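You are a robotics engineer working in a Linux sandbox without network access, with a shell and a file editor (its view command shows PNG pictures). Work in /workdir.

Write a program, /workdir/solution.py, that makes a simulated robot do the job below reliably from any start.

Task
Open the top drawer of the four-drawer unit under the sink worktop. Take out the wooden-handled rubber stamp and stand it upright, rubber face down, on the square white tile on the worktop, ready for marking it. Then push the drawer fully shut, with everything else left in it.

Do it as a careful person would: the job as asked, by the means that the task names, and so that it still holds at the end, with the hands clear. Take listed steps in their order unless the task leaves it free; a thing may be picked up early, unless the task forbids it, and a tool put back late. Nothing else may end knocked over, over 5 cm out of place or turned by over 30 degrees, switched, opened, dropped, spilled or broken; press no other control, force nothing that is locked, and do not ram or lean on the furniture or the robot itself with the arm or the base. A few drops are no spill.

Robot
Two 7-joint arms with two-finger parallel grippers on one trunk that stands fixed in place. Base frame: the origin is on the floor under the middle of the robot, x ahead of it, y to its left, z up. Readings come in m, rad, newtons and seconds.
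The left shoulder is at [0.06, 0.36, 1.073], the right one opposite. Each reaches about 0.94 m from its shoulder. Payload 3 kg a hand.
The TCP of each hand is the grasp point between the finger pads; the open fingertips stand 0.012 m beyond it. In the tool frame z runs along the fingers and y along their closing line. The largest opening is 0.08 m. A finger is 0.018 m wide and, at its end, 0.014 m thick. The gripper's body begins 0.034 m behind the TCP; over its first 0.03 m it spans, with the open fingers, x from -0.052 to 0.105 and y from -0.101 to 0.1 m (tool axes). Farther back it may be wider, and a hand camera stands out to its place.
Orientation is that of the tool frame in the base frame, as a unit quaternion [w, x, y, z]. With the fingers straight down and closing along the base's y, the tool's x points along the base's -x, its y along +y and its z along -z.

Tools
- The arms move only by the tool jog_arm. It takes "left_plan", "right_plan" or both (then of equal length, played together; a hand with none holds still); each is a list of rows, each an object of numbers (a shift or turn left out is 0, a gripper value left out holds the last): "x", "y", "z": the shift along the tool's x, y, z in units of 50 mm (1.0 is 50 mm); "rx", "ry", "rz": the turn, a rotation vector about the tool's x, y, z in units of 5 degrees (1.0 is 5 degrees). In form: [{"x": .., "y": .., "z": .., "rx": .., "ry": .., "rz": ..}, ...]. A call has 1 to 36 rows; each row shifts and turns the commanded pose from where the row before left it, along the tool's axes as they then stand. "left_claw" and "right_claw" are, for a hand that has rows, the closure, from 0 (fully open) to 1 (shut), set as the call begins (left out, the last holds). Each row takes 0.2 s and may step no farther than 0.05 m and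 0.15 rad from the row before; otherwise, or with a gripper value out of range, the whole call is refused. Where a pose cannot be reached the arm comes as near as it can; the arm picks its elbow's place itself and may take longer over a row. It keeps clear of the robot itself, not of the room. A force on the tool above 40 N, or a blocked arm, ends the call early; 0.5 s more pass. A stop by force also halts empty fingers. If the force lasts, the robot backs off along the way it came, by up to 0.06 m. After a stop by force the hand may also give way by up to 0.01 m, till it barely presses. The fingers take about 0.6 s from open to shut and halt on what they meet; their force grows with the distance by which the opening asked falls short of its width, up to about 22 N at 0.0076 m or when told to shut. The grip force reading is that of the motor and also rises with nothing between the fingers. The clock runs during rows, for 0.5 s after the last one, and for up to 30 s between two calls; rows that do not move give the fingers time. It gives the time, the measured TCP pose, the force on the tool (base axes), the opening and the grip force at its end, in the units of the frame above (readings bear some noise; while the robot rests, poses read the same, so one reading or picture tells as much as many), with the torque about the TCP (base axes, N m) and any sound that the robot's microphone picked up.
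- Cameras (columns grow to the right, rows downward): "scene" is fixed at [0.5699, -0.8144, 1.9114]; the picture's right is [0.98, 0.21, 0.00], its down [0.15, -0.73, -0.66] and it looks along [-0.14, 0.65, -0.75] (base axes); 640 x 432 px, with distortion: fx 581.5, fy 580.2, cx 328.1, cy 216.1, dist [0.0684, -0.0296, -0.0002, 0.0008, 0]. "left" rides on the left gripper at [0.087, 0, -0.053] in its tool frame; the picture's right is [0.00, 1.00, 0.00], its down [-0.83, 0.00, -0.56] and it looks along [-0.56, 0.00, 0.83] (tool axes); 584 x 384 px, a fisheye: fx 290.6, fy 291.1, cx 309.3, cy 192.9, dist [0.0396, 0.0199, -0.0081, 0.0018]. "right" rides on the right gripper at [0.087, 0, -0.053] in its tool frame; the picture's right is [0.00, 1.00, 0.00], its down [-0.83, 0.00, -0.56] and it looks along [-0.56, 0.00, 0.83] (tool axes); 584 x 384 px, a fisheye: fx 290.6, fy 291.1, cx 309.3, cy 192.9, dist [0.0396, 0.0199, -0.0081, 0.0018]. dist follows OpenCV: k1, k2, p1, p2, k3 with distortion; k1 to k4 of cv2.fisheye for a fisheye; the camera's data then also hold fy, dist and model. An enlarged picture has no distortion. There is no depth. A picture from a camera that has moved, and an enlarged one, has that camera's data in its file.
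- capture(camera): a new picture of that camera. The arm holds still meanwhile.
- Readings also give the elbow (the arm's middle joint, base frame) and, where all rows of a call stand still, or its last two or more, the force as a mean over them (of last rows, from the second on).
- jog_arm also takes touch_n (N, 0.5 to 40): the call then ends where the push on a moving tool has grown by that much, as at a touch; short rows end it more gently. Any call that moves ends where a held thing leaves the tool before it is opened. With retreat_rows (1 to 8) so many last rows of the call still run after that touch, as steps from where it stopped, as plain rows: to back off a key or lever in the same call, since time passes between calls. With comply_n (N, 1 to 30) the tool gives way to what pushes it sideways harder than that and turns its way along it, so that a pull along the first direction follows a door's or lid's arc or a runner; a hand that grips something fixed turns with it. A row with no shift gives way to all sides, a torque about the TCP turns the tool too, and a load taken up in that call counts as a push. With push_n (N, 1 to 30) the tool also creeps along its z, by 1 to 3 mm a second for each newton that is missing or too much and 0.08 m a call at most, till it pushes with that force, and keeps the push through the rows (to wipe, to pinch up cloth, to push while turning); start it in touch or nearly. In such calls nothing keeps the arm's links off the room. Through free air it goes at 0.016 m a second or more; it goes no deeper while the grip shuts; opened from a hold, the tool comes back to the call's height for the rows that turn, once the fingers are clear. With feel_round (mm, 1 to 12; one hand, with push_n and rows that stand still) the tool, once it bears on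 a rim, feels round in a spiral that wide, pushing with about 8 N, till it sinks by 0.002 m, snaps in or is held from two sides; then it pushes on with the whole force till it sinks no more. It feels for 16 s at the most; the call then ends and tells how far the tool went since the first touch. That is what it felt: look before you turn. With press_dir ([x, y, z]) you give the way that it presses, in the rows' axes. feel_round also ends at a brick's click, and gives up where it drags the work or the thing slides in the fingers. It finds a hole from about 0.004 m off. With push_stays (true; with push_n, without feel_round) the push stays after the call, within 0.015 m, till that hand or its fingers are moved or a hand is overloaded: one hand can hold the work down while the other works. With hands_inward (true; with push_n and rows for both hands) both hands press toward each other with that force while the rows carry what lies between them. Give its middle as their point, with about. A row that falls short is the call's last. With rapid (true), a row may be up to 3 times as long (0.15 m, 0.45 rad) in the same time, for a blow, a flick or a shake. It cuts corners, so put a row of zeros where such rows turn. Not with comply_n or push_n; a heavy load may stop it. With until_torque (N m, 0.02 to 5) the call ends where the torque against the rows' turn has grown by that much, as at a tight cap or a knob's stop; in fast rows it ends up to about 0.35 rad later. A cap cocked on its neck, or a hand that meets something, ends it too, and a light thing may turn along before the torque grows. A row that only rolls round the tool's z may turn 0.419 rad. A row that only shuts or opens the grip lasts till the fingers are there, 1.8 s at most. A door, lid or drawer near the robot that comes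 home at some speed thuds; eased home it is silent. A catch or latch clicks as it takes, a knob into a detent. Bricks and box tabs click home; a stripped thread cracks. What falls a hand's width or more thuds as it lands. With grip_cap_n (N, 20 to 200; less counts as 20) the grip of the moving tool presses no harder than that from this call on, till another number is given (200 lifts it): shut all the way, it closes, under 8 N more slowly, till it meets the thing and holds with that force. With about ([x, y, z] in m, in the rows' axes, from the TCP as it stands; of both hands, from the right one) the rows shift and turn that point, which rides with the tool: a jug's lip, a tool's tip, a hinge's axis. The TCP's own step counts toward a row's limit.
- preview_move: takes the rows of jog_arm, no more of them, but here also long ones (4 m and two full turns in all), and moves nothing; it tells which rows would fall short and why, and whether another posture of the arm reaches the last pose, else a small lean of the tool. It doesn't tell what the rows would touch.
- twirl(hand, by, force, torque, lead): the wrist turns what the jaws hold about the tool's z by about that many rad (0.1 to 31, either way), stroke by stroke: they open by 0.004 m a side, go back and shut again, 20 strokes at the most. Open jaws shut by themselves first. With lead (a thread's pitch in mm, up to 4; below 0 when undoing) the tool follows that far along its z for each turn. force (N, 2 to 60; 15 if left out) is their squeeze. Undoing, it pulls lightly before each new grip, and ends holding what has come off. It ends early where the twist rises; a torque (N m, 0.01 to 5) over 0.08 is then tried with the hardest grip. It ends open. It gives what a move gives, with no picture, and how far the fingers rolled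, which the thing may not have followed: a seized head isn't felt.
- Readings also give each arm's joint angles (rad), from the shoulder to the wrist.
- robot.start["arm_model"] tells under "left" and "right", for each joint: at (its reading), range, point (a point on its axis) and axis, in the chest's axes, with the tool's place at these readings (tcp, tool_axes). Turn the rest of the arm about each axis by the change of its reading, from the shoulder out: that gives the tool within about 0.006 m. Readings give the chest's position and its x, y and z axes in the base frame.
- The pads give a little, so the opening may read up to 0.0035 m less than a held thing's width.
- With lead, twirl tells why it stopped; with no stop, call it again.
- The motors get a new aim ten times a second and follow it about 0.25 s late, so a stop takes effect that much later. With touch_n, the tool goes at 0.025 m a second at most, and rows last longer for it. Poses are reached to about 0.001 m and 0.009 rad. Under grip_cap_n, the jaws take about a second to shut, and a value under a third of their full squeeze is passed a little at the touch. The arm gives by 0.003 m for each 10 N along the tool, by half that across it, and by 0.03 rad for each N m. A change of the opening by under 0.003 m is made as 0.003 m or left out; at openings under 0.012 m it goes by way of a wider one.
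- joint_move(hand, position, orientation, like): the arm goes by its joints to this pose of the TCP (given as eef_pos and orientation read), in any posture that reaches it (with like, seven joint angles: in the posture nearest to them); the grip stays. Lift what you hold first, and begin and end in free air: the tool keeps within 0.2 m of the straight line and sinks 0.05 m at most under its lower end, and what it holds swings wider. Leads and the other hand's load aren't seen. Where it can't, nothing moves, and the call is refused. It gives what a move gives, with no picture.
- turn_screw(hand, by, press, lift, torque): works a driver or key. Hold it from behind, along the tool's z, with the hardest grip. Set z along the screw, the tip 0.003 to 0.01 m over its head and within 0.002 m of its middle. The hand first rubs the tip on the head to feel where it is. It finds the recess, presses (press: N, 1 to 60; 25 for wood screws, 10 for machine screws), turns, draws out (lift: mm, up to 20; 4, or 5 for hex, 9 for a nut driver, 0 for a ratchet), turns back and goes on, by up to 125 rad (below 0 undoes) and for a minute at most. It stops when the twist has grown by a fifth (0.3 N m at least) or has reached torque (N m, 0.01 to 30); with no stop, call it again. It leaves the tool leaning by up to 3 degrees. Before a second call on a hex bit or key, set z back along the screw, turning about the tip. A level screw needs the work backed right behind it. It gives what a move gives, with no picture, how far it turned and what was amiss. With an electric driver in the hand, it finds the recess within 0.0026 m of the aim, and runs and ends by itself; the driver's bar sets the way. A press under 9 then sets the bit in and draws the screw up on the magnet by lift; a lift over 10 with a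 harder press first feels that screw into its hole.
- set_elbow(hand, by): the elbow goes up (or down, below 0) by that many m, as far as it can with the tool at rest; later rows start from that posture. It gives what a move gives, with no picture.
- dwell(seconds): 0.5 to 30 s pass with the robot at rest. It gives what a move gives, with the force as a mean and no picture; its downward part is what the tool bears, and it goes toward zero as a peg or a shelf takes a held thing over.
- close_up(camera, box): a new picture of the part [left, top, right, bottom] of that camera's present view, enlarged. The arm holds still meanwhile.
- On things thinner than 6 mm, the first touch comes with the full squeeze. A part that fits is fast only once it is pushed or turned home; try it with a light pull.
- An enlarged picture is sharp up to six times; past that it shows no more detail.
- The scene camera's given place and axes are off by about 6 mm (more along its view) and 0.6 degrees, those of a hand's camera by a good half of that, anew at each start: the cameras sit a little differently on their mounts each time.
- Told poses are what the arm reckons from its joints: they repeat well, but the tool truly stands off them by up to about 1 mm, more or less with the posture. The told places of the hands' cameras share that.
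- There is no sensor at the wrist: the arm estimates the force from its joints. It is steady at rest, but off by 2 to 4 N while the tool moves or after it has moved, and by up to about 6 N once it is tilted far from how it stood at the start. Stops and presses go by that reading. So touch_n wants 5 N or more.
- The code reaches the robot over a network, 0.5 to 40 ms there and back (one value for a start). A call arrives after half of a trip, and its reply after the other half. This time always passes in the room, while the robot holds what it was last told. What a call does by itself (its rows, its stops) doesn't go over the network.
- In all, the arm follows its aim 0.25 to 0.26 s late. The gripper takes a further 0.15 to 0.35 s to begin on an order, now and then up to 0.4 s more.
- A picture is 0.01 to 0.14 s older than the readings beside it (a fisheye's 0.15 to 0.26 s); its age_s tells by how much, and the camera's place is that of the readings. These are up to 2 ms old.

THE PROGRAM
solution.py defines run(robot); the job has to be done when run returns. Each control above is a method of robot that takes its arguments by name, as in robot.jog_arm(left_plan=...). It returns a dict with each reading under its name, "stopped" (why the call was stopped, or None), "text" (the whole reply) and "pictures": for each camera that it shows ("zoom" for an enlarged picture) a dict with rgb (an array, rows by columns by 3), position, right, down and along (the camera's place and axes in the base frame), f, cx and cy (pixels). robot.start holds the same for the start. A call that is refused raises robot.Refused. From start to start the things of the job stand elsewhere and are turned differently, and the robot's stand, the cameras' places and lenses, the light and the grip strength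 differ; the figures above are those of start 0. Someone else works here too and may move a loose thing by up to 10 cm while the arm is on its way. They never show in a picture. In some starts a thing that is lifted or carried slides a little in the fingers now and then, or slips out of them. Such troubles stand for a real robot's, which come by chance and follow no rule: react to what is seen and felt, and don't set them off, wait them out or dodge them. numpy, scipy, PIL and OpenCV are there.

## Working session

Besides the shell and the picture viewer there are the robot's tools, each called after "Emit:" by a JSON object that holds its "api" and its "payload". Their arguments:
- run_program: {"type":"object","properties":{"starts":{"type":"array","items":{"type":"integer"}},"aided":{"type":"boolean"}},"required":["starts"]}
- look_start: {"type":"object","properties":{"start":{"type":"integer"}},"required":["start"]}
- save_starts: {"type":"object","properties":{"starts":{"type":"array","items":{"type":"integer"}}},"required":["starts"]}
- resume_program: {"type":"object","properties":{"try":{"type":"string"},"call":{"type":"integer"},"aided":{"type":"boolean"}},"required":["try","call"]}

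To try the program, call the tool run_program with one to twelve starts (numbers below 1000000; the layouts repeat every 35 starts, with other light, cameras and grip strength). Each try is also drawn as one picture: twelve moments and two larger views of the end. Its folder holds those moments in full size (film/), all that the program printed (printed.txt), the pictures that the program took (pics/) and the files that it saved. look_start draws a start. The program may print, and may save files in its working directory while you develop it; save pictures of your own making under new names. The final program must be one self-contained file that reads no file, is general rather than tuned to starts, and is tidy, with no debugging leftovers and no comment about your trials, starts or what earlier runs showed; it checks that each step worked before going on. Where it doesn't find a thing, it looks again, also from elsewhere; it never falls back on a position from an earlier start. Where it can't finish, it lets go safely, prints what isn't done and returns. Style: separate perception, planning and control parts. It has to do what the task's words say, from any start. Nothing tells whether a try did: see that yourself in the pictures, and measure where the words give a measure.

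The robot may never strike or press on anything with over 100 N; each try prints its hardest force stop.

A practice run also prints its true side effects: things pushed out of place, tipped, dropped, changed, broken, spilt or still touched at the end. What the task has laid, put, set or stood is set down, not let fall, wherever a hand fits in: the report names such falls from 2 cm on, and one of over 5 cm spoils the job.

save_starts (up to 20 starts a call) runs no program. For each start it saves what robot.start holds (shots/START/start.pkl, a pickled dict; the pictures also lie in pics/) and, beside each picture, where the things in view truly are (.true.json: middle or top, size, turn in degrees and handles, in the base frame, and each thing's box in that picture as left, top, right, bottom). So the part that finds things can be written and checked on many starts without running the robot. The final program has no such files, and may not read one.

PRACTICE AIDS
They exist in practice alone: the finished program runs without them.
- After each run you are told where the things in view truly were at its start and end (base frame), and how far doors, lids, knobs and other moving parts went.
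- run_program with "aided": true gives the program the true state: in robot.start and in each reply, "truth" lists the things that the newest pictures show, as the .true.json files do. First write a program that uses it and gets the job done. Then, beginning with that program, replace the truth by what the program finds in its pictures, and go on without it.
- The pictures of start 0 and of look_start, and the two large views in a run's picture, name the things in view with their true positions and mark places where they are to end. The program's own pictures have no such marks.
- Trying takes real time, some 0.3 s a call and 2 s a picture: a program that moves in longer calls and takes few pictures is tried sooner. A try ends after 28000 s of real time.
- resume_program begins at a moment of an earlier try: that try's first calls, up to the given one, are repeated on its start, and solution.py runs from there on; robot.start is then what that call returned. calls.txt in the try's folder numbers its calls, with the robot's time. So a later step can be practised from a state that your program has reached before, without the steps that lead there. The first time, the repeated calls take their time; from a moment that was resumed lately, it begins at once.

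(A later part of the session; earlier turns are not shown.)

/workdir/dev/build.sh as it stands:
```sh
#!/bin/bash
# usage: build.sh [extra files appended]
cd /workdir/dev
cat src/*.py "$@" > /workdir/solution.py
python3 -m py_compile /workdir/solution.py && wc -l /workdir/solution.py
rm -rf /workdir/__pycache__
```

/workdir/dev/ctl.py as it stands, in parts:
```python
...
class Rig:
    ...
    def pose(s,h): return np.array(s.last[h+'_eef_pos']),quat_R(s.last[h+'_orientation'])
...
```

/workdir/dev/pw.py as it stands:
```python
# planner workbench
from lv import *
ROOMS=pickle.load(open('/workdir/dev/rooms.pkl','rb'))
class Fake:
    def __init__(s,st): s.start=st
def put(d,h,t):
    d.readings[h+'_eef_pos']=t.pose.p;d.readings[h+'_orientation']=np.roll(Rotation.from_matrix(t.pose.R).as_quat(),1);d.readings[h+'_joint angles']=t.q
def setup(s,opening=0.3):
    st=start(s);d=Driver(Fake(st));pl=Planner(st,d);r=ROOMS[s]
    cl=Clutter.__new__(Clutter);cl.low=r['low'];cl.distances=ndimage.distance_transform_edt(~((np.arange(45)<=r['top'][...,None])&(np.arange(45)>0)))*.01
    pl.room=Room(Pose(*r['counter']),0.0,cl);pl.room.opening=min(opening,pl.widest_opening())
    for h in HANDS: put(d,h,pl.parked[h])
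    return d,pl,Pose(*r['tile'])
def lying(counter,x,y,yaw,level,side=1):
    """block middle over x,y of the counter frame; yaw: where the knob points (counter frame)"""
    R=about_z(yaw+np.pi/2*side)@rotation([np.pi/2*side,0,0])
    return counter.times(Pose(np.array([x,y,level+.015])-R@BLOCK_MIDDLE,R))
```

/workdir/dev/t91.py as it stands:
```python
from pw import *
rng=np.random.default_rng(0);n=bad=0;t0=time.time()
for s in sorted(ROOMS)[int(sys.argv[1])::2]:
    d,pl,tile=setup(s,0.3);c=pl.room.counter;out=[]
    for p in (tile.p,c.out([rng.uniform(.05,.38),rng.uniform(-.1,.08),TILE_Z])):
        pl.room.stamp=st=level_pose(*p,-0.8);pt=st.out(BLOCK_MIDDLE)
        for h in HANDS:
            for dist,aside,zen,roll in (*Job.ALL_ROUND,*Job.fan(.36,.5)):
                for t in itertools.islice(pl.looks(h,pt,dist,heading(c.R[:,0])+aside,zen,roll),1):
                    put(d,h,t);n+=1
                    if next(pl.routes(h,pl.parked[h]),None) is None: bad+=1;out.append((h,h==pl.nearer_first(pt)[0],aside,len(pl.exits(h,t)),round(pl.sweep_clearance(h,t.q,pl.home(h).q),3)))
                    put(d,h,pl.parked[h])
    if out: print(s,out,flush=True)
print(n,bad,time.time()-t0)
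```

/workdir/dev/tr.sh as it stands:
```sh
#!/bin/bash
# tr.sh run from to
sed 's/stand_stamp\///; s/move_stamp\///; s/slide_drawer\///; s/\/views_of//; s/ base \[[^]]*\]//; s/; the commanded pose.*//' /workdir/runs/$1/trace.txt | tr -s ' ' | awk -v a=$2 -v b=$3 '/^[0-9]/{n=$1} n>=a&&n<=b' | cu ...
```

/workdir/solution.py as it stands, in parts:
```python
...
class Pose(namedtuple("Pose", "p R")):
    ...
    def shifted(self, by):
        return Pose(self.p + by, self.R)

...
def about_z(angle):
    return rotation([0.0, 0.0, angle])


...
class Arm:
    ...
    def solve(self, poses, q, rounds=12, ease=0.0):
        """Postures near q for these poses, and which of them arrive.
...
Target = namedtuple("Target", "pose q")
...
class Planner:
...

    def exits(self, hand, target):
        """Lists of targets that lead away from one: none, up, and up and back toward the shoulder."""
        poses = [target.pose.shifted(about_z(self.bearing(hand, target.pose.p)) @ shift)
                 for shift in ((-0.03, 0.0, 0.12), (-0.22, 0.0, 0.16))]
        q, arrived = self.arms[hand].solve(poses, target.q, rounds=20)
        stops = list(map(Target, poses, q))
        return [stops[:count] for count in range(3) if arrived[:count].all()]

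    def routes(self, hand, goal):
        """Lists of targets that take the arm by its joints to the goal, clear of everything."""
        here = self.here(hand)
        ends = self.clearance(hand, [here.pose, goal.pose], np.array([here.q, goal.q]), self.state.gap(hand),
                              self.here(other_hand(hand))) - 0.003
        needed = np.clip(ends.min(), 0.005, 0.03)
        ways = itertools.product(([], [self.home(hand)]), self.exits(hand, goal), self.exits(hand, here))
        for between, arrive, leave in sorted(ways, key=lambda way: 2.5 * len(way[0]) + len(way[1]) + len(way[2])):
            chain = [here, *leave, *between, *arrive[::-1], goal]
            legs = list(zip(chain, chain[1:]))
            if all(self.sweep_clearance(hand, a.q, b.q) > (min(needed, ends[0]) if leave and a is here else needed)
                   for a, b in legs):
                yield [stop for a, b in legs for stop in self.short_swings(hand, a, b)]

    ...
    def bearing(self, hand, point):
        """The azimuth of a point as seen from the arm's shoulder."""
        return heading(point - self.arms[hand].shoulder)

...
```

```bash
cd /workdir/dev; cat ed.py; grep -n "def exits" src/*.py; python3 - <<'EOF'
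import glob
f=[p for p in glob.glob('src/*.py') if 'def exits' in open(p).read()][0]
s=open(f).read()
old=s[s.index('    def exits(self'):s.index('    def routes(self')]
new='''    def exits(self, hand, target):
        """Lists of targets that lead away from one: none, up, and up and back toward the shoulder.

        An arm that is too stretched to rise straight draws back as it rises.
        """
        poses = [target.pose.shifted(about_z(self.bearing(hand, target.pose.p)) @ shift)
                 for shift in ((-0.03, 0.0, 0.12), (-0.1, 0.0, 0.07), (-0.22, 0.0, 0.16))]
        q, arrived = self.arms[hand].solve(poses, target.q, rounds=20)
        chosen = [0 if arrived[0] else 1, 2]
        stops = [Target(poses[i], q[i]) for i in chosen]
        return [stops[:count] for count in range(3) if arrived[chosen][:count].all()]

'''
open(f,'w').write(s.replace(old,new))
EOF
./build.sh; OMP_NUM_THREADS=1 python3 t91.py 0 > /tmp/a0.txt & OMP_NUM_THREADS=1 python3 t91.py 1 > /tmp/a1.txt; wait; cat /tmp/a0.txt /tmp/a1.txt; grep -n -B3 -A4 '^# ====' ../solution.py | grep -v '====' | cut -c1-90; cat lint.py
```

```text
def sub(p,*pairs):
    s=open(p).read()
    for a,b in zip(pairs[::2],pairs[1::2]):
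        assert s.count(a)==1,(p,a,s.count(a))
        s=s.replace(a,b)
    open(p,'w').write(s)
def between(p,a,b,new):
    s=open(p).read();i=s.index(a);j=s.index(b,i) if b else len(s);open(p,'w').write(s[:i]+new+s[j:])
src/c1_arm.py:311:    def exits(self, hand, target):
1870 /workdir/solution.py
463 0 77.84295296669006
456 0 77.15870571136475
83-    """A step did not work."""
84-
85-
87-# Geometry
89-
90-class Pose(namedtuple("Pose", "p R")):
91-    """A frame: its origin and its axes (as columns)."""
92-
--
213-                np.column_stack([np.cross(left, upward), left, upward]))
214-
215-
217-# Perception
219-
220-class Grid:
221-    """A level raster in some frame; rows run along its x and columns along its y."""
222-
--
761-    corners = tile.into(stamp.out(box_corners(STAMP_BLOCK)))
762-    return stamp.R[2, 2] > 0.98 and np.abs(corners[:, :2]).max() < TILE_SIDE / 2 - 0.0
763-
765-# Planning
767-
768-class Arm:
769-    """Kinematics of one arm, for many postures (rows of seven angles) at once."""
770-
--
1324-
1325-
1326-
1328-# Control
1330-
1331-class Driver:
1332-    """The robot's calls, and its latest readings."""
1333-
import ast,re,collections
src=open('/workdir/solution.py').read().split('# ---- dev only')[0];t=ast.parse(src)
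words=collections.Counter(re.findall(r'\w+',re.sub(r'""".*?"""|#[^\n]*','',src,flags=re.S)))
names=set()
for n in ast.walk(t):
    if isinstance(n,(ast.FunctionDef,ast.ClassDef)): names.add(n.name)
    if isinstance(n,ast.Name) and isinstance(n.ctx,ast.Store): names.add(n.id)
    if isinstance(n,ast.Attribute) and isinstance(n.ctx,ast.Store): names.add(n.attr)
print('once:',[n for n in names if words[n]<2])
for f in ast.walk(t):
    if isinstance(f,ast.FunctionDef):
        st={n.id for n in ast.walk(f) if isinstance(n,ast.Name) and isinstance(n.ctx,ast.Store)}|{a.arg for a in f.args.args}
        ld={n.id for n in ast.walk(f) if isinstance(n,ast.Name) and isinstance(n.ctx,ast.Load)}
        u=st-ld-{'_','self'}
        if u: print('unused in',f.name,u)
L=src.split('\n')
print('long:',[(i+1,len(l)) for i,l in enumerate(L) if len(l)>120])
for i,l in enumerate(L):
    if re.match(r'(def|class) ',l) and not (L[i-1]==''==L[i-2] and L[i-3]!=''): print('blank lines',i+1,l)
    if l!=l.rstrip(): print('trailing',i+1)
```

```bash
cd /workdir/dev; ./tr.sh 024_start67 28 50; echo; grep -n "take_handle" ../runs/02[45]_*/trace.txt | grep "g0.01" | sed 's/.*runs\///; s/\/trace.txt:[0-9]*:/ /' | tr -s ' ' | awk '{print}' | sed 's/jog_arm//; s/\/slide_drawer\/take_handle//' | cut -c1-120 | head -100
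```

```text
28 38 close_up l survey [-0.013 -0.089 1.167] g0.0800 F [0.9 1.6 0.6] view 7
 refine_counter [0.007 0.007 0. ] yaw -0.0 up 1.00 [0.061 0.07 0.08 0.151 0.04 0.083 0.215 0.086 0.127 0.118 0.123 0.104]
 find_tile [0.105 0.004 0.917] yaw 14.0 up 1.00 0.7319961
29 41 joint_move l open_drawer/measure_opening/aim/go/travel [-0.054 -0. 1.069] g0.0800 F [1.9 1.1 2. ] 
31 42 close_up l open_drawer/measure_opening [-0.054 -0. 1.069] g0.0800 F [1.7 1.2 2.4] view 8
 find_opening -0.0034 0.23348092
32 46 joint_move l open_drawer/go/park/travel [-0.136 0.396 1.263] g0.0800 F [0.9 0.9 1.6] 
33 48 joint_move l open_drawer/go/park/travel [-0.441 0.585 1.293] g0.0800 F [1.8 0.3 1.2] 
34 51 joint_move r open_drawer/go/travel [-0.122 -0.534 1.219] g0.0800 F [ 0.8 -2.7 -0.1] 
35 54 joint_move r open_drawer/go/travel [-0.067 -0.001 1.01 ] g0.0800 F [ 3.1 -1.4 -0.2] 
36 54 preview_move r open_drawer/slide_drawer [-0.067 -0.001 1.01 ] g0.0800 F [ 3.1 -1.4 -0.2] ok
37 56 jog_arm r open_drawer/slide_drawer [-0.067 -0.001 1.01 ] g0.0381 F [ 2.9 -1.4 -0.1] 
38 58 jog_arm r open_drawer/slide_drawer [-0.068 0.001 0.811] g0.0381 F [ 1.4 -0.2 0.8] 
 hold ('right', 1, 0.0, 0.0, 0.5) False
39 60 jog_arm r open_drawer/take_handle [-0.003 0. 0.804] g0.0381 F [-0.1 -0.2 -1. ] 
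40 62 jog_arm r open_drawer/take_handle [-0.002 0. 0.805] g0.0117 F [ 1.5 -1. -0.4] 
41 64 jog_arm r open_drawer/slide_leg/slide [-0.093 -0. 0.805] g0.0117 F [ 4.2 -1.5 -4.1] 
 hold ('right', 1, 0.0, 0.0, 0.5) True
42 66 jog_arm r open_drawer/take_handle [-0.093 -0. 0.805] g0.0377 F [ 3.1 -0.4 -0.6] 
43 67 jog_arm r open_drawer/take_handle [-0.093 0. 0.807] g0.0377 F [ 2. -0.3 -0.2] 
44 68 jog_arm r open_drawer/take_handle [-0.094 -0. 0.806] g0.0116 F [1.7 1. 1.1] stopped in row 1 (right hand): the force on the tool passed its limit at 40 N (the readings are from after t
45 70 jog_arm r open_drawer/take_handle [-0.094 -0. 0.806] g0.0117 F [2.6 1.4 0.9] 
46 74 jog_arm r open_drawer/slide_leg/slide [-0.302 -0. 0.806] g0.0117 F [ 5.7 4.6 -0.6] 
47 76 jog_arm r open_drawer/slide_drawer [-0.302 -0. 0.806] g0.0377 F [ 4.4 0. -0.5] 
48 77 jog_arm r open_drawer/slide_drawer [-0.333 -0.001 0.823] g0.0377 F [ 2.4 0.6 -0.8] 
49 78 jog_arm r open_drawer/slide_drawer [-0.333 0. 0.934] g0.0377 F [ 1.3 0.7 -0.1] 
50 81 joint_move r open_drawer/measure_opening/aim/go/park/travel [-0.199 -0.422 1.148] g0.0377 F [ 0.4 -0.7 -1.1] 

024_start36 39 56  r open_drawer [-0.003 -0.045 0.806] g0.0118 F [ 0.6 -0.4 2.7] 
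024_start36 44 64  r open_drawer [-0.091 -0.045 0.807] g0.0118 F [ 1.6 0.5 -0.5] 
024_start36 132 240  r shut_drawer [-0.303 -0.044 0.807] g0.0115 F [ 0.6 -0.7 0.5] 
024_start36 136 249  r shut_drawer [-0.092 -0.045 0.806] g0.0118 F [-0.2 -1.4 3.1] 
024_start41 37 56  r open_drawer [-0.003 0.045 0.805] g0.0118 F [ 1.7 -3.4 -2.9] 
024_start41 41 63  r open_drawer [-0.094 0.045 0.806] g0.0118 F [-1.6 -0.1 -0.2] 
024_start41 101 178  r shut_drawer [-0.301 0.044 0.807] g0.0118 F [-1.2 -1.2 -0.4] 
024_start41 105 188  r shut_drawer [-0.093 0.044 0.805] g0.0118 F [ 1.2 -2.9 -2.4] 
024_start44 41 58  r open_drawer [-0.003 0. 0.805] g0.0117 F [0.1 1.5 1.3] 
024_start44 45 65  r open_drawer [-0.092 0. 0.805] g0.0117 F [2.2 5.9 1. ] 
024_start44 105 183  r shut_drawer [-0.304 -0. 0.806] g0.0117 F [-0.6 1.1 0.3] 
024_start44 109 192  r shut_drawer [-0.094 -0. 0.805] g0.0117 F [ 0.5 3. -0.6] 
024_start47 39 53  l open_drawer [-0.003 0. 0.805] g0.0117 F [-0.5 -2.2 3.3] 
024_start47 43 60  l open_drawer [-0.09 0. 0.808] g0.0117 F [ 0.7 -1.3 0.2] 
024_start47 105 181  l shut_drawer [-0.302 0. 0.808] g0.0117 F [1.3 1.1 2.5] 
024_start47 110 193  l shut_drawer [-0.097 -0. 0.805] g0.0117 F [0.7 0.3 1.9] 
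024_start49 39 58  l open_drawer [-0.003 -0.045 0.805] g0.0116 F [ 2.9 -2.6 -1.5] 
024_start49 43 66  l open_drawer [-0.092 -0.046 0.807] g0.0116 F [ 0.6 -2.2 -0.5] 
024_start49 67 106  l stand_stamp/widen_drawer [-0.301 -0.044 0.807] g0.0116 F [-0.3 -0.8 0.1] 
024_start51 40 63  l open_drawer [-0.003 0. 0.804] g0.0117 F [-1. -0.9 -1.9] 
024_start51 44 70  l open_drawer [-0.093 -0. 0.807] g0.0117 F [-1.6 0. -1.6] 
024_start51 100 176  l shut_drawer [-0.302 0.001 0.807] g0.0117 F [-1.3 0. -0.9] 
024_start51 104 185  l shut_drawer [-0.093 0. 0.805] g0.0117 F [-2.2 -1.6 -0.9] 
024_start52 37 55  r open_drawer [-0.003 0.045 0.805] g0.0118 F [-1.5 0.5 1.1] 
024_start52 41 62  r open_drawer [-0.092 0.045 0.806] g0.0118 F [-4.1 1.3 0.4] 
024_start52 105 185  r shut_drawer [-0.3 0.045 0.807] g0.0118 F [-3.7 2. 2.5] 
024_start52 110 196  r shut_drawer [-0.094 0.045 0.805] g0.0118 F [ 0. -0.9 0.6] 
024_start53 40 65  l open_drawer [-0.002 -0. 0.805] g0.0117 F [ 1. -0.1 -0.1] 
024_start53 44 72  l open_drawer [-0.093 -0.001 0.807] g0.0118 F [-1.3 -0.4 -0.3] 
024_start53 102 178  l shut_drawer [-0.301 0. 0.808] g0.0118 F [ 1.6 -1. 1.9] 
024_start53 106 188  l shut_drawer [-0.092 0.001 0.805] g0.0117 F [-0.2 -1.8 -1.7] 
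024_start66 39 59  l open_drawer [-0.002 -0.046 0.807] g0.0118 F [-1.8 4.4 5.6] 
024_start66 44 67  l open_drawer [-0.09 -0.044 0.808] g0.0118 F [3.1 0.5 1.8] 
024_start66 104 180  l shut_drawer [-0.303 -0.044 0.808] g0.0118 F [2.5 2.5 4.6] 
024_start66 109 190  l shut_drawer [-0.093 -0.045 0.807] g0.0118 F [1.1 2.9 6.8] 
024_start67 40 62  r open_drawer [-0.002 0. 0.805] g0.0117 F [ 1.5 -1. -0.4] 
024_start67 44 68  r open_drawer [-0.094 -0. 0.806] g0.0116 F [1.7 1. 1.1] stopped in row 1 (right hand): the force on t
024_start67 45 70  r open_drawer [-0.094 -0. 0.806] g0.0117 F [2.6 1.4 0.9] 
024_start67 106 196  r shut_drawer [-0.302 0. 0.806] g0.0116 F [ 1.6 -0.5 1.2] 
024_start67 110 205  r shut_drawer [-0.091 -0. 0.805] g0.0117 F [ 1.9 -1.2 2.6] 
024_start68 39 53  l open_drawer [-0.003 0. 0.805] g0.0117 F [-3.2 -0.2 0.8] 
024_start68 43 60  l open_drawer [-0.095 0. 0.806] g0.0117 F [-2.3 -0.3 2.2] 
024_start68 103 178  l shut_drawer [-0.3 0.001 0.806] g0.0117 F [-0.6 0.3 1.3] 
024_start68 107 187  l shut_drawer [-0.093 0. 0.804] g0.0117 F [-3.4 -1.7 1.3] 
024_start69 43 65  l open_drawer [-0.003 0.001 0.804] g0.0118 F [ 1. -3.2 1.1] 
024_start69 47 72  l open_drawer [-0.092 -0. 0.806] g0.0118 F [ 2.5 -2.8 2.5] 
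024_start69 108 192  l shut_drawer [-0.305 -0. 0.807] g0.0118 F [ 1.2 -1.9 2.8] 
024_start69 112 201  l shut_drawer [-0.092 0.001 0.805] g0.0118 F [ 3.3 -3.6 2.5] 
025_start35 39 55  l open_drawer [-0.003 -0.001 0.804] g0.0119 F [-2.7 -1.7 -3. ] 
025_start35 44 63  l open_drawer [-0.091 -0.001 0.806] g0.0117 F [-3. -1.4 -0.2] 
025_start35 104 187  l shut_drawer [-0.3 -0.001 0.807] g0.0119 F [-2.3 0.6 -0.7] 
025_start35 108 196  l shut_drawer [-0.095 -0.001 0.804] g0.0119 F [-4.9 -1.2 -3.1] 
025_start37 37 56  r open_drawer [-0.004 -0. 0.805] g0.0117 F [ 0.7 -0.1 -3.8] 
025_start37 42 65  r open_drawer [-0.091 -0. 0.806] g0.0117 F [-0.9 0.9 -0.6] 
025_start37 102 181  r shut_drawer [-0.301 0.001 0.807] g0.0117 F [-1. 0.1 -1. ] ARM 23 q [ 1.201 0.365 0.045 2.419 -1.5
025_start37 106 191  r shut_drawer [-0.093 -0. 0.805] g0.0117 F [ 1.7 0.4 -3.2] 
025_start38 40 60  l open_drawer [-0.002 0.046 0.805] g0.0119 F [-2.4 2. 1.3] 
025_start38 45 68  l open_drawer [-0.091 0.047 0.806] g0.0119 F [-1. 1.9 -2. ] 
025_start38 100 166  l shut_drawer [-0.244 0.047 0.807] g0.0119 F [-1.5 1.7 -1. ] 
025_start38 104 174  l shut_drawer [-0.093 0.046 0.805] g0.0119 F [-2. 1.1 -2.2] 
025_start39 38 56  r open_drawer [-0.003 0.046 0.805] g0.0117 F [-0.5 0.8 2.7] 
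025_start39 42 64  r open_drawer [-0.092 0.043 0.807] g0.0117 F [-1.4 -0.1 -0.3] 
025_start39 102 176  r shut_drawer [-0.301 0.045 0.808] g0.0120 F [-0.8 -1. 0.2] 
025_start39 106 186  r shut_drawer [-0.094 0.047 0.805] g0.0117 F [ 0.2 -1.7 3.5] 
025_start40 39 56  r open_drawer [-0.003 0.001 0.805] g0.0116 F [-2.8 2.4 0.3] 
025_start40 43 64  r open_drawer [-0.092 -0.002 0.807] g0.0116 F [-2.4 2.7 0.8] 
025_start40 112 193  r shut_drawer [-0.299 -0. 0.807] g0.0116 F [-0.5 1.3 0.3] 
025_start40 117 204  r shut_drawer [-0.093 0. 0.805] g0.0116 F [-1. 3.2 -0.7] 
025_start42 39 60  l open_drawer [-0.002 -0.001 0.805] g0.0117 F [-0.4 -0.3 1.6] 
025_start42 44 69  l open_drawer [-0.092 0. 0.806] g0.0117 F [-1.9 -1.4 0.7] 
025_start42 104 188  l shut_drawer [-0.303 0. 0.808] g0.0117 F [2.6 0.8 2.9] ARM 21 q [ 1.253 0.375 0.127 2.398 -1.41 0.
025_start42 109 198  l shut_drawer [-0.094 0.001 0.805] g0.0117 F [-0.8 0.7 1.2] 
025_start43 39 60  l open_drawer [-0.003 -0.045 0.805] g0.0117 F [-0.6 -0.8 -1.5] 
025_start43 43 68  l open_drawer [-0.091 -0.045 0.807] g0.0117 F [ 0.5 -0.2 1.8] 
025_start43 104 181  l shut_drawer [-0.303 -0.045 0.808] g0.0117 F [1.6 0.4 2.8] ARM 23 q [ 1.206 0.387 0.059 2.374 -1.4
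025_start43 109 192  l shut_drawer [-0.095 -0.044 0.805] g0.0117 F [-0.1 -0.3 1.3] 
025_start45 37 57  r open_drawer [-0.003 0.044 0.805] g0.0118 F [ 0.4 -2.2 2.2] 
025_start45 41 64  r open_drawer [-0.093 0.045 0.807] g0.0118 F [-2.6 1. 0.4] 
025_start45 104 186  r shut_drawer [-0.301 0.045 0.808] g0.0118 F [ 2.6 -0.7 2.9] ARM 22 q [ 1.237 0.33 0.12 2.477 -1.44
025_start45 108 196  r shut_drawer [-0.094 0.045 0.805] g0.0118 F [ 0.6 -0.7 4. ] 
025_start46 38 57  r open_drawer [-0.003 0.045 0.805] g0.0117 F [-0.5 0.2 2.7] 
025_start46 42 64  r open_drawer [-0.093 0.044 0.808] g0.0117 F [-1.2 3. 1.8] 
025_start46 102 181  r shut_drawer [-0.302 0.045 0.808] g0.0117 F [-1.3 -1.4 4. ] 
025_start46 106 190  r shut_drawer [-0.095 0.046 0.805] g0.0117 F [-0.1 -0.4 4.7] 
025_start48 39 60  l open_drawer [-0.002 -0.044 0.804] g0.0118 F [1.9 7.8 2. ] 
025_start48 44 68  l open_drawer [-0.092 -0.045 0.807] g0.0118 F [3.3 2.6 0.9] 
025_start48 347 665  l shut_drawer [-0.302 -0.045 0.808] g0.0118 F [-0.6 3.6 -1. ] ARM 23 q [ 1.201 0.396 0.068 2.36 -1.
025_start48 351 675  l shut_drawer [-0.093 -0.045 0.804] g0.0119 F [1.8 7.3 2.9] 
025_start49 39 57  l open_drawer [-0.003 -0.046 0.805] g0.0116 F [ 4.4 -2.2 -0.7] 
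025_start49 43 65  l open_drawer [-0.092 -0.045 0.807] g0.0116 F [ 0.8 -1.2 -0.1] 
025_start49 107 184  l shut_drawer [-0.302 -0.046 0.807] g0.0116 F [ 0.2 -0.9 0.8] ARM 24 q [ 1.189 0.393 0.068 2.372 -1
025_start49 111 193  l shut_drawer [-0.093 -0.045 0.805] g0.0116 F [ 3.5 -4.6 -0.4] 
025_start50 38 54  l open_drawer [-0.002 -0.045 0.805] g0.0118 F [-0.7 1.4 4.2] 
025_start50 42 60  l open_drawer [-0.092 -0.045 0.806] g0.0115 F [-4.6 1.8 1.9] 
025_start50 102 185  l shut_drawer [-0.3 -0.045 0.806] g0.0115 F [0.3 3.3 2. ] 
025_start50 106 193  l shut_drawer [-0.096 -0.046 0.805] g0.0118 F [-1.8 4. 0.1] 
```

```bash
cd /workdir/dev; python3 - <<'EOF'
for f in ('src/b4_stamp.py','src/c1_arm.py','src/c2_drawer.py','src/d1_driver.py'):
    s=open(f).read();print(f,repr(s[:12]),repr(s[-12:]))
for f in ('src/b4_stamp.py','src/c2_drawer.py'):
    s=open(f).read();open(f,'w').write(s.rstrip('\n')+'\n')
for f in ('src/c1_arm.py','src/d1_driver.py'):
    s=open(f).read();open(f,'w').write('\n\n'+s.lstrip('\n'))
EOF
./build.sh; python3 lint.py; diff solution_026_027.py ../solution.py; grep -cE "DBG|dev only|pickle|truth|open\(" ../solution.py
```

```text
src/b4_stamp.py 'def white_of' ' 2 - 0.003\n\n'
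src/c1_arm.py '# ==========' 'shoulder))\n\n'
src/c2_drawer.py '    # ---- t' 'ption[0])\n\n\n'
src/d1_driver.py '\n# =========' 'gap(hand)\n\n\n'
1870 /workdir/solution.py
once: ['run']
long: []
blank lines 90 class Pose(namedtuple("Pose", "p R")):
blank lines 220 class Grid:
blank lines 769 class Arm:
blank lines 1331 class Driver:
763a764
> 
1075c1076,1079
<         """Lists of targets that lead away from one: none, up, and up and back toward the shoulder."""
---
>         """Lists of targets that lead away from one: none, up, and up and back toward the shoulder.
> 
>         An arm that is too stretched to rise straight draws back as it rises.
>         """
1077c1081
<                  for shift in ((-0.03, 0.0, 0.12), (-0.22, 0.0, 0.16))]
---
>                  for shift in ((-0.03, 0.0, 0.12), (-0.1, 0.0, 0.07), (-0.22, 0.0, 0.16))]
1079,1080c1083,1085
<         stops = list(map(Target, poses, q))
<         return [stops[:count] for count in range(3) if arrived[:count].all()]
---
>         chosen = [0 if arrived[0] else 1, 2]
>         stops = [Target(poses[i], q[i]) for i in chosen]
>         return [stops[:count] for count in range(3) if arrived[chosen][:count].all()]
1320d1324
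< 
0
```

Emit:
{"api": "run_program", "payload": {"starts": [82,83,84,85,86,87,88,101,102,103,104,110]}}

```text
start 82: the program ran to its end; ended at 240 s after 131 calls; force stops 0; side effects: none; picture: runs/029_start82/film.png
truly, at the start (base frame, m): top worktop drawer middle [0.822, 0.205, 0.788], slid to 0.0 (shut 0.0, open 0.475); blank tile middle [0.716, 0.305, 0.913], turned -141.0 degrees; sponge middle [0.621, 0.225, 0.926]; water spray trigger middle [0.882, 0.43, 1.09], turned to -0.0 degrees (shut 0.0, open 20.0); water spray middle [0.904, 0.451, 1.022], turned 45.0 degrees; storage jar lid middle [0.989, 0.14, 1.004], turned -45.0 degrees; storage jar middle [0.989, 0.14, 0.96], turned -45.0 degrees
truly, at the end (base frame, m): top worktop drawer middle [0.822, 0.205, 0.788], slid to 0.0001 (shut 0.0, open 0.475); rubber stamp middle [0.719, 0.304, 0.954], turned 45.0 degrees; blank tile middle [0.716, 0.305, 0.913], turned -141.0 degrees; tap spout middle [0.615, 0.729, 1.182], turned to 0.0 degrees (shut 0.0, open 60.0); used mixing cup middle [0.119, 0.769, 0.955], turned -45.0 degrees
truly, parts that move: top worktop drawer slides from 0 (shut) to 475 (open) mm: 0 at the start, 0 to 299.3 on the way, 0.1 at the end; water spray trigger turns from 0 (shut) to 20 (open) degrees: -0 at the start, -0 to -0 on the way, -0 at the end; tap spout turns from 0 (shut) to 60 (open) degrees: 0 at the start, 0 to 0 on the way, 0 at the end; second worktop drawer slides from 0 (shut) to 475 (open) mm: 0 at the start, 0 to 0 on the way, 0 at the end; third worktop drawer slides from 0 (shut) to 475 (open) mm: 0 at the start, 0 to 0 on the way, 0 at the end; tap lever turns from 0 (shut) to 40 (open) degrees: -0 at the start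, -0 to -0 on the way, -0 at the end
The stamp stands on the tile and the drawer is shut.

start 83: the program ran to its end; ended at 281 s after 153 calls; force stops 0; side effects: none; picture: runs/029_start83/film.png
truly, at the start (base frame, m): top worktop drawer middle [0.826, -0.037, 0.788], slid to 0.0 (shut 0.0, open 0.475); blank tile middle [0.869, -0.056, 0.913], turned -37.0 degrees; sponge middle [0.698, 0.12, 0.926]; storage jar lid middle [0.898, -0.2, 1.004], turned -90.0 degrees; storage jar middle [0.898, -0.2, 0.96], turned -90.0 degrees
truly, at the end (base frame, m): top worktop drawer middle [0.826, -0.037, 0.788], slid to 0.0004 (shut 0.0, open 0.475); rubber stamp middle [0.867, -0.055, 0.954], turned 67.0 degrees; blank tile middle [0.869, -0.056, 0.913], turned -37.0 degrees
truly, parts that move: top worktop drawer slides from 0 (shut) to 475 (open) mm: 0 at the start, 0 to 300.3 on the way, 0.4 at the end; water spray trigger turns from 0 (shut) to 20 (open) degrees: -0 at the start, -0 to -0 on the way, -0 at the end; second worktop drawer slides from 0 (shut) to 475 (open) mm: 0 at the start, 0 to 0 on the way, 0 at the end; third worktop drawer slides from 0 (shut) to 475 (open) mm: 0 at the start, 0 to 0 on the way, 0 at the end
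The stamp stands on the tile and the drawer is shut.

start 84: the program ran to its end; ended at 234 s after 129 calls; force stops 0; side effects: none; picture: runs/029_start84/film.png
truly, at the start (base frame, m): top worktop drawer middle [0.826, -0.036, 0.788], slid to 0.0 (shut 0.0, open 0.475); blank tile middle [0.841, 0.067, 0.913], turned 95.0 degrees; sponge middle [0.698, 0.12, 0.926]; storage jar lid middle [0.898, -0.2, 1.004], turned -90.0 degrees; storage jar middle [0.898, -0.2, 0.96], turned -90.0 degrees
truly, at the end (base frame, m): top worktop drawer middle [0.826, -0.036, 0.788], slid to 0.0 (shut 0.0, open 0.475); rubber stamp middle [0.843, 0.069, 0.954], turned 98.0 degrees; blank tile middle [0.841, 0.067, 0.913], turned 95.0 degrees
truly, parts that move: top worktop drawer slides from 0 (shut) to 475 (open) mm: 0 at the start, 0 to 299.9 on the way, 0 at the end; water spray trigger turns from 0 (shut) to 20 (open) degrees: -0 at the start, -0 to -0 on the way, -0 at the end; second worktop drawer slides from 0 (shut) to 475 (open) mm: 0 at the start, 0 to 0 on the way, 0 at the end; third worktop drawer slides from 0 (shut) to 475 (open) mm: 0 at the start, 0 to 0 on the way, 0 at the end; tap spout turns from 0 (shut) to 60 (open) degrees: 0 at the start, 0 to 0 on the way, 0 at the end
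The stamp stands on the tile and the drawer is shut.

start 85: the program ran to its end; ended at 220 s after 125 calls; force stops 0; side effects: none; picture: runs/029_start85/film.png
truly, at the start (base frame, m): top worktop drawer middle [0.822, 0.276, 0.788], slid to 0.0 (shut 0.0, open 0.475); blank tile middle [0.766, 0.209, 0.913], turned -130.0 degrees; sponge middle [0.621, 0.296, 0.926]; water spray trigger middle [0.882, 0.5, 1.09], turned to -0.0 degrees (shut 0.0, open 20.0)
truly, at the end (base frame, m): top worktop drawer middle [0.822, 0.276, 0.788], slid to 0.0001 (shut 0.0, open 0.475); rubber stamp middle [0.765, 0.211, 0.954], turned 19.0 degrees; blank tile middle [0.766, 0.209, 0.913], turned -130.0 degrees; tap spout middle [0.615, 0.799, 1.182], turned to 0.0 degrees (shut 0.0, open 60.0)
truly, parts that move: top worktop drawer slides from 0 (shut) to 475 (open) mm: 0 at the start, 0 to 296 on the way, 0.1 at the end; water spray trigger turns from 0 (shut) to 20 (open) degrees: -0 at the start, -0 to -0 on the way, -0 at the end; tap spout turns from 0 (shut) to 60 (open) degrees: 0 at the start, 0 to 0 on the way, 0 at the end; second worktop drawer slides from 0 (shut) to 475 (open) mm: 0 at the start, 0 to 0 on the way, 0 at the end; third worktop drawer slides from 0 (shut) to 475 (open) mm: 0 at the start, 0 to 0 on the way, 0 at the end
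The stamp stands on the tile and the drawer is shut.

start 86: the program ran to its end; ended at 290 s after 154 calls; force stops 0; side effects: none; picture: runs/029_start86/film.png
truly, at the start (base frame, m): top worktop drawer middle [0.876, -0.186, 0.788], slid to 0.0 (shut 0.0, open 0.475); blank tile middle [0.929, -0.048, 0.913], turned -52.0 degrees; sponge middle [0.748, -0.03, 0.926]
truly, at the end (base frame, m): top worktop drawer middle [0.876, -0.186, 0.788], slid to 0.0005 (shut 0.0, open 0.475); rubber stamp middle [0.93, -0.049, 0.954], turned 132.0 degrees; blank tile middle [0.929, -0.048, 0.913], turned -52.0 degrees
truly, parts that move: top worktop drawer slides from 0 (shut) to 475 (open) mm: 0 at the start, 0 to 301.1 on the way, 0.5 at the end; water spray trigger turns from 0 (shut) to 20 (open) degrees: -0 at the start, -0 to -0 on the way, -0 at the end; second worktop drawer slides from 0 (shut) to 475 (open) mm: 0 at the start, 0 to 0 on the way, 0 at the end; third worktop drawer slides from 0 (shut) to 475 (open) mm: 0 at the start, 0 to 0 on the way, 0 at the end; tap lever turns from 0 (shut) to 40 (open) degrees: -0 at the start, -0 to -0 on the way, -0 at the end; tap spout turns from 0 (shut) to 60 (open) degrees: 0 at the start, 0 to 0 on the way, 0 at the end
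The stamp stands on the tile and the drawer is shut.

start 87: the program ran to its end; ended at 225 s after 127 calls; force stops 0; side effects: none; picture: runs/029_start87/film.png
truly, at the start (base frame, m): top worktop drawer middle [0.776, 0.013, 0.788], slid to 0.0 (shut 0.0, open 0.475); blank tile middle [0.882, 0.068, 0.913], turned 169.0 degrees; storage jar lid middle [0.848, -0.15, 1.004], turned -90.0 degrees; sponge middle [0.648, 0.17, 0.926]; storage jar middle [0.848, -0.15, 0.96], turned -90.0 degrees; kitchen roll middle [1.048, -0.13, 1.025], turned 180.0 degrees
truly, at the end (base frame, m): top worktop drawer middle [0.776, 0.013, 0.788], slid to 0.0001 (shut 0.0, open 0.475); rubber stamp middle [0.884, 0.068, 0.954], turned -177.0 degrees; blank tile middle [0.882, 0.068, 0.913], turned 169.0 degrees
truly, parts that move: top worktop drawer slides from 0 (shut) to 475 (open) mm: 0 at the start, 0 to 298.5 on the way, 0.1 at the end; water spray trigger turns from 0 (shut) to 20 (open) degrees: -0 at the start, -0 to -0 on the way, -0 at the end; second worktop drawer slides from 0 (shut) to 475 (open) mm: 0 at the start, 0 to 0 on the way, 0 at the end; third worktop drawer slides from 0 (shut) to 475 (open) mm: 0 at the start, 0 to 0 on the way, 0 at the end
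The stamp stands on the tile and the drawer is shut.

start 88: the program ran to its end; ended at 224 s after 125 calls; force stops 0; side effects: none; picture: runs/029_start88/film.png
truly, at the start (base frame, m): top worktop drawer middle [0.876, -0.086, 0.788], slid to 0.0 (shut 0.0, open 0.475); blank tile middle [0.926, -0.092, 0.913], turned -178.0 degrees; sponge middle [0.748, 0.07, 0.926]
truly, at the end (base frame, m): top worktop drawer middle [0.876, -0.086, 0.788], slid to 0.0 (shut 0.0, open 0.475); rubber stamp middle [0.923, -0.093, 0.954], turned -47.0 degrees; blank tile middle [0.926, -0.092, 0.913], turned -178.0 degrees
truly, parts that move: top worktop drawer slides from 0 (shut) to 475 (open) mm: 0 at the start, 0 to 300.6 on the way, 0 at the end; water spray trigger turns from 0 (shut) to 20 (open) degrees: -0 at the start, -0 to -0 on the way, -0 at the end; second worktop drawer slides from 0 (shut) to 475 (open) mm: 0 at the start, 0 to 0 on the way, 0 at the end; third worktop drawer slides from 0 (shut) to 475 (open) mm: 0 at the start, 0 to 0 on the way, 0 at the end
The stamp stands on the tile and the drawer is shut.

start 101: the program ran to its end; ended at 233 s after 127 calls; force stops 0; side effects: none; picture: runs/029_start101/film.png
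truly, at the start (base frame, m): top worktop drawer middle [0.826, -0.037, 0.788], slid to 0.0 (shut 0.0, open 0.475); blank tile middle [0.828, 0.072, 0.913], turned -71.0 degrees; sponge middle [0.698, 0.12, 0.926]; storage jar lid middle [0.898, -0.2, 1.004], turned -90.0 degrees; storage jar middle [0.898, -0.2, 0.96], turned -90.0 degrees
truly, at the end (base frame, m): top worktop drawer middle [0.826, -0.037, 0.788], slid to 0.0003 (shut 0.0, open 0.475); rubber stamp middle [0.826, 0.07, 0.954], turned 131.0 degrees; blank tile middle [0.828, 0.072, 0.913], turned -71.0 degrees
truly, parts that move: top worktop drawer slides from 0 (shut) to 475 (open) mm: 0 at the start, 0 to 301.5 on the way, 0.3 at the end; water spray trigger turns from 0 (shut) to 20 (open) degrees: -0 at the start, -0 to -0 on the way, -0 at the end; second worktop drawer slides from 0 (shut) to 475 (open) mm: 0 at the start, 0 to 0 on the way, 0 at the end; third worktop drawer slides from 0 (shut) to 475 (open) mm: 0 at the start, 0 to 0 on the way, 0 at the end; tap spout turns from 0 (shut) to 60 (open) degrees: 0 at the start, 0 to 0 on the way, 0 at the end
The stamp stands on the tile and the drawer is shut.

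start 102: the program ran to its end; ended at 243 s after 130 calls; force stops 0; side effects: none; picture: runs/029_start102/film.png
truly, at the start (base frame, m): top worktop drawer middle [0.976, 0.013, 0.788], slid to 0.0 (shut 0.0, open 0.475); blank tile middle [0.825, 0.008, 0.913], turned -76.0 degrees; sponge middle [0.848, 0.17, 0.926]; storage jar lid middle [1.048, -0.15, 1.004], turned -90.0 degrees
truly, at the end (base frame, m): top worktop drawer middle [0.976, 0.013, 0.788], slid to 0.0003 (shut 0.0, open 0.475); rubber stamp middle [0.822, 0.009, 0.954], turned -56.0 degrees; blank tile middle [0.825, 0.008, 0.913], turned -76.0 degrees
truly, parts that move: top worktop drawer slides from 0 (shut) to 475 (open) mm: 0 at the start, 0 to 299 on the way, 0.3 at the end; water spray trigger turns from 0 (shut) to 20 (open) degrees: -0 at the start, -0 to -0 on the way, -0 at the end; second worktop drawer slides from 0 (shut) to 475 (open) mm: 0 at the start, 0 to 0 on the way, 0 at the end; third worktop drawer slides from 0 (shut) to 475 (open) mm: 0 at the start, 0 to 0 on the way, 0 at the end
The stamp stands on the tile and the drawer is shut.

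start 103: the program ran to its end; ended at 232 s after 128 calls; force stops 0; side effects: none; picture: runs/029_start103/film.png
truly, at the start (base frame, m): top worktop drawer middle [0.893, 0.205, 0.788], slid to 0.0 (shut 0.0, open 0.475); blank tile middle [0.786, 0.07, 0.913], turned -178.0 degrees; sponge middle [0.692, 0.225, 0.926]; water spray trigger middle [0.953, 0.43, 1.09], turned to -0.0 degrees (shut 0.0, open 20.0)
truly, at the end (base frame, m): top worktop drawer middle [0.892, 0.205, 0.788], slid to 0.0005 (shut 0.0, open 0.475); rubber stamp middle [0.785, 0.073, 0.954], turned -50.0 degrees; blank tile middle [0.786, 0.07, 0.913], turned -178.0 degrees; used mixing cup middle [0.189, 0.769, 0.955], turned -45.0 degrees; tap spout middle [0.686, 0.729, 1.182], turned to 0.0 degrees (shut 0.0, open 60.0)
truly, parts that move: top worktop drawer slides from 0 (shut) to 475 (open) mm: 0 at the start, 0 to 297.7 on the way, 0.5 at the end; water spray trigger turns from 0 (shut) to 20 (open) degrees: -0 at the start, -0 to -0 on the way, -0 at the end; tap spout turns from 0 (shut) to 60 (open) degrees: 0 at the start, 0 to 0 on the way, 0 at the end; second worktop drawer slides from 0 (shut) to 475 (open) mm: 0 at the start, 0 to 0 on the way, 0 at the end; third worktop drawer slides from 0 (shut) to 475 (open) mm: 0 at the start, 0 to 0 on the way, 0 at the end
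The stamp stands on the tile and the drawer is shut.

start 104: the program ran to its end; ended at 252 s after 134 calls; force stops 0; side effects: none; picture: runs/029_start104/film.png
truly, at the start (base frame, m): top worktop drawer middle [0.926, -0.036, 0.788], slid to 0.0 (shut 0.0, open 0.475); blank tile middle [0.924, 0.085, 0.913], turned -153.0 degrees; sponge middle [0.798, 0.12, 0.926]; storage jar lid middle [0.998, -0.2, 1.004], turned -90.0 degrees
truly, at the end (base frame, m): top worktop drawer middle [0.926, -0.036, 0.788], slid to 0.0 (shut 0.0, open 0.475); rubber stamp middle [0.923, 0.081, 0.954], turned -180.0 degrees; blank tile middle [0.924, 0.085, 0.913], turned -153.0 degrees
truly, parts that move: top worktop drawer slides from 0 (shut) to 475 (open) mm: 0 at the start, 0 to 301.2 on the way, 0 at the end; water spray trigger turns from 0 (shut) to 20 (open) degrees: -0 at the start, -0 to -0 on the way, -0 at the end; second worktop drawer slides from 0 (shut) to 475 (open) mm: 0 at the start, 0 to 0 on the way, 0 at the end; third worktop drawer slides from 0 (shut) to 475 (open) mm: 0 at the start, 0 to 0 on the way, 0 at the end; tap lever turns from 0 (shut) to 40 (open) degrees: -0 at the start, -0 to -0 on the way, -0 at the end
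The stamp stands on the tile and the drawer is shut.

start 110: the program ran to its end; ended at 229 s after 129 calls; force stops 0; side effects: none; picture: runs/029_start110/film.png
truly, at the start (base frame, m): top worktop drawer middle [0.771, -0.256, 0.788], slid to 0.0 (shut 0.0, open 0.475); blank tile middle [0.799, -0.252, 0.913], turned -175.0 degrees; storage jar lid middle [0.706, -0.423, 1.004], turned -135.0 degrees; storage jar middle [0.706, -0.423, 0.96], turned -135.0 degrees; sponge middle [0.791, -0.055, 0.926]
truly, at the end (base frame, m): top worktop drawer middle [0.771, -0.256, 0.788], slid to 0.0 (shut 0.0, open 0.475); rubber stamp middle [0.798, -0.251, 0.954], turned -153.0 degrees; blank tile middle [0.799, -0.252, 0.913], turned -175.0 degrees
truly, parts that move: top worktop drawer slides from 0 (shut) to 475 (open) mm: 0 at the start, 0 to 298.1 on the way, 0 at the end; water spray trigger turns from 0 (shut) to 20 (open) degrees: -0 at the start, -0 to -0 on the way, -0 at the end; second worktop drawer slides from 0 (shut) to 475 (open) mm: 0 at the start, 0 to 0 on the way, 0 at the end; third worktop drawer slides from 0 (shut) to 475 (open) mm: 0 at the start, 0 to 0 on the way, 0 at the end
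The stamp stands on the tile and the drawer is shut.
```

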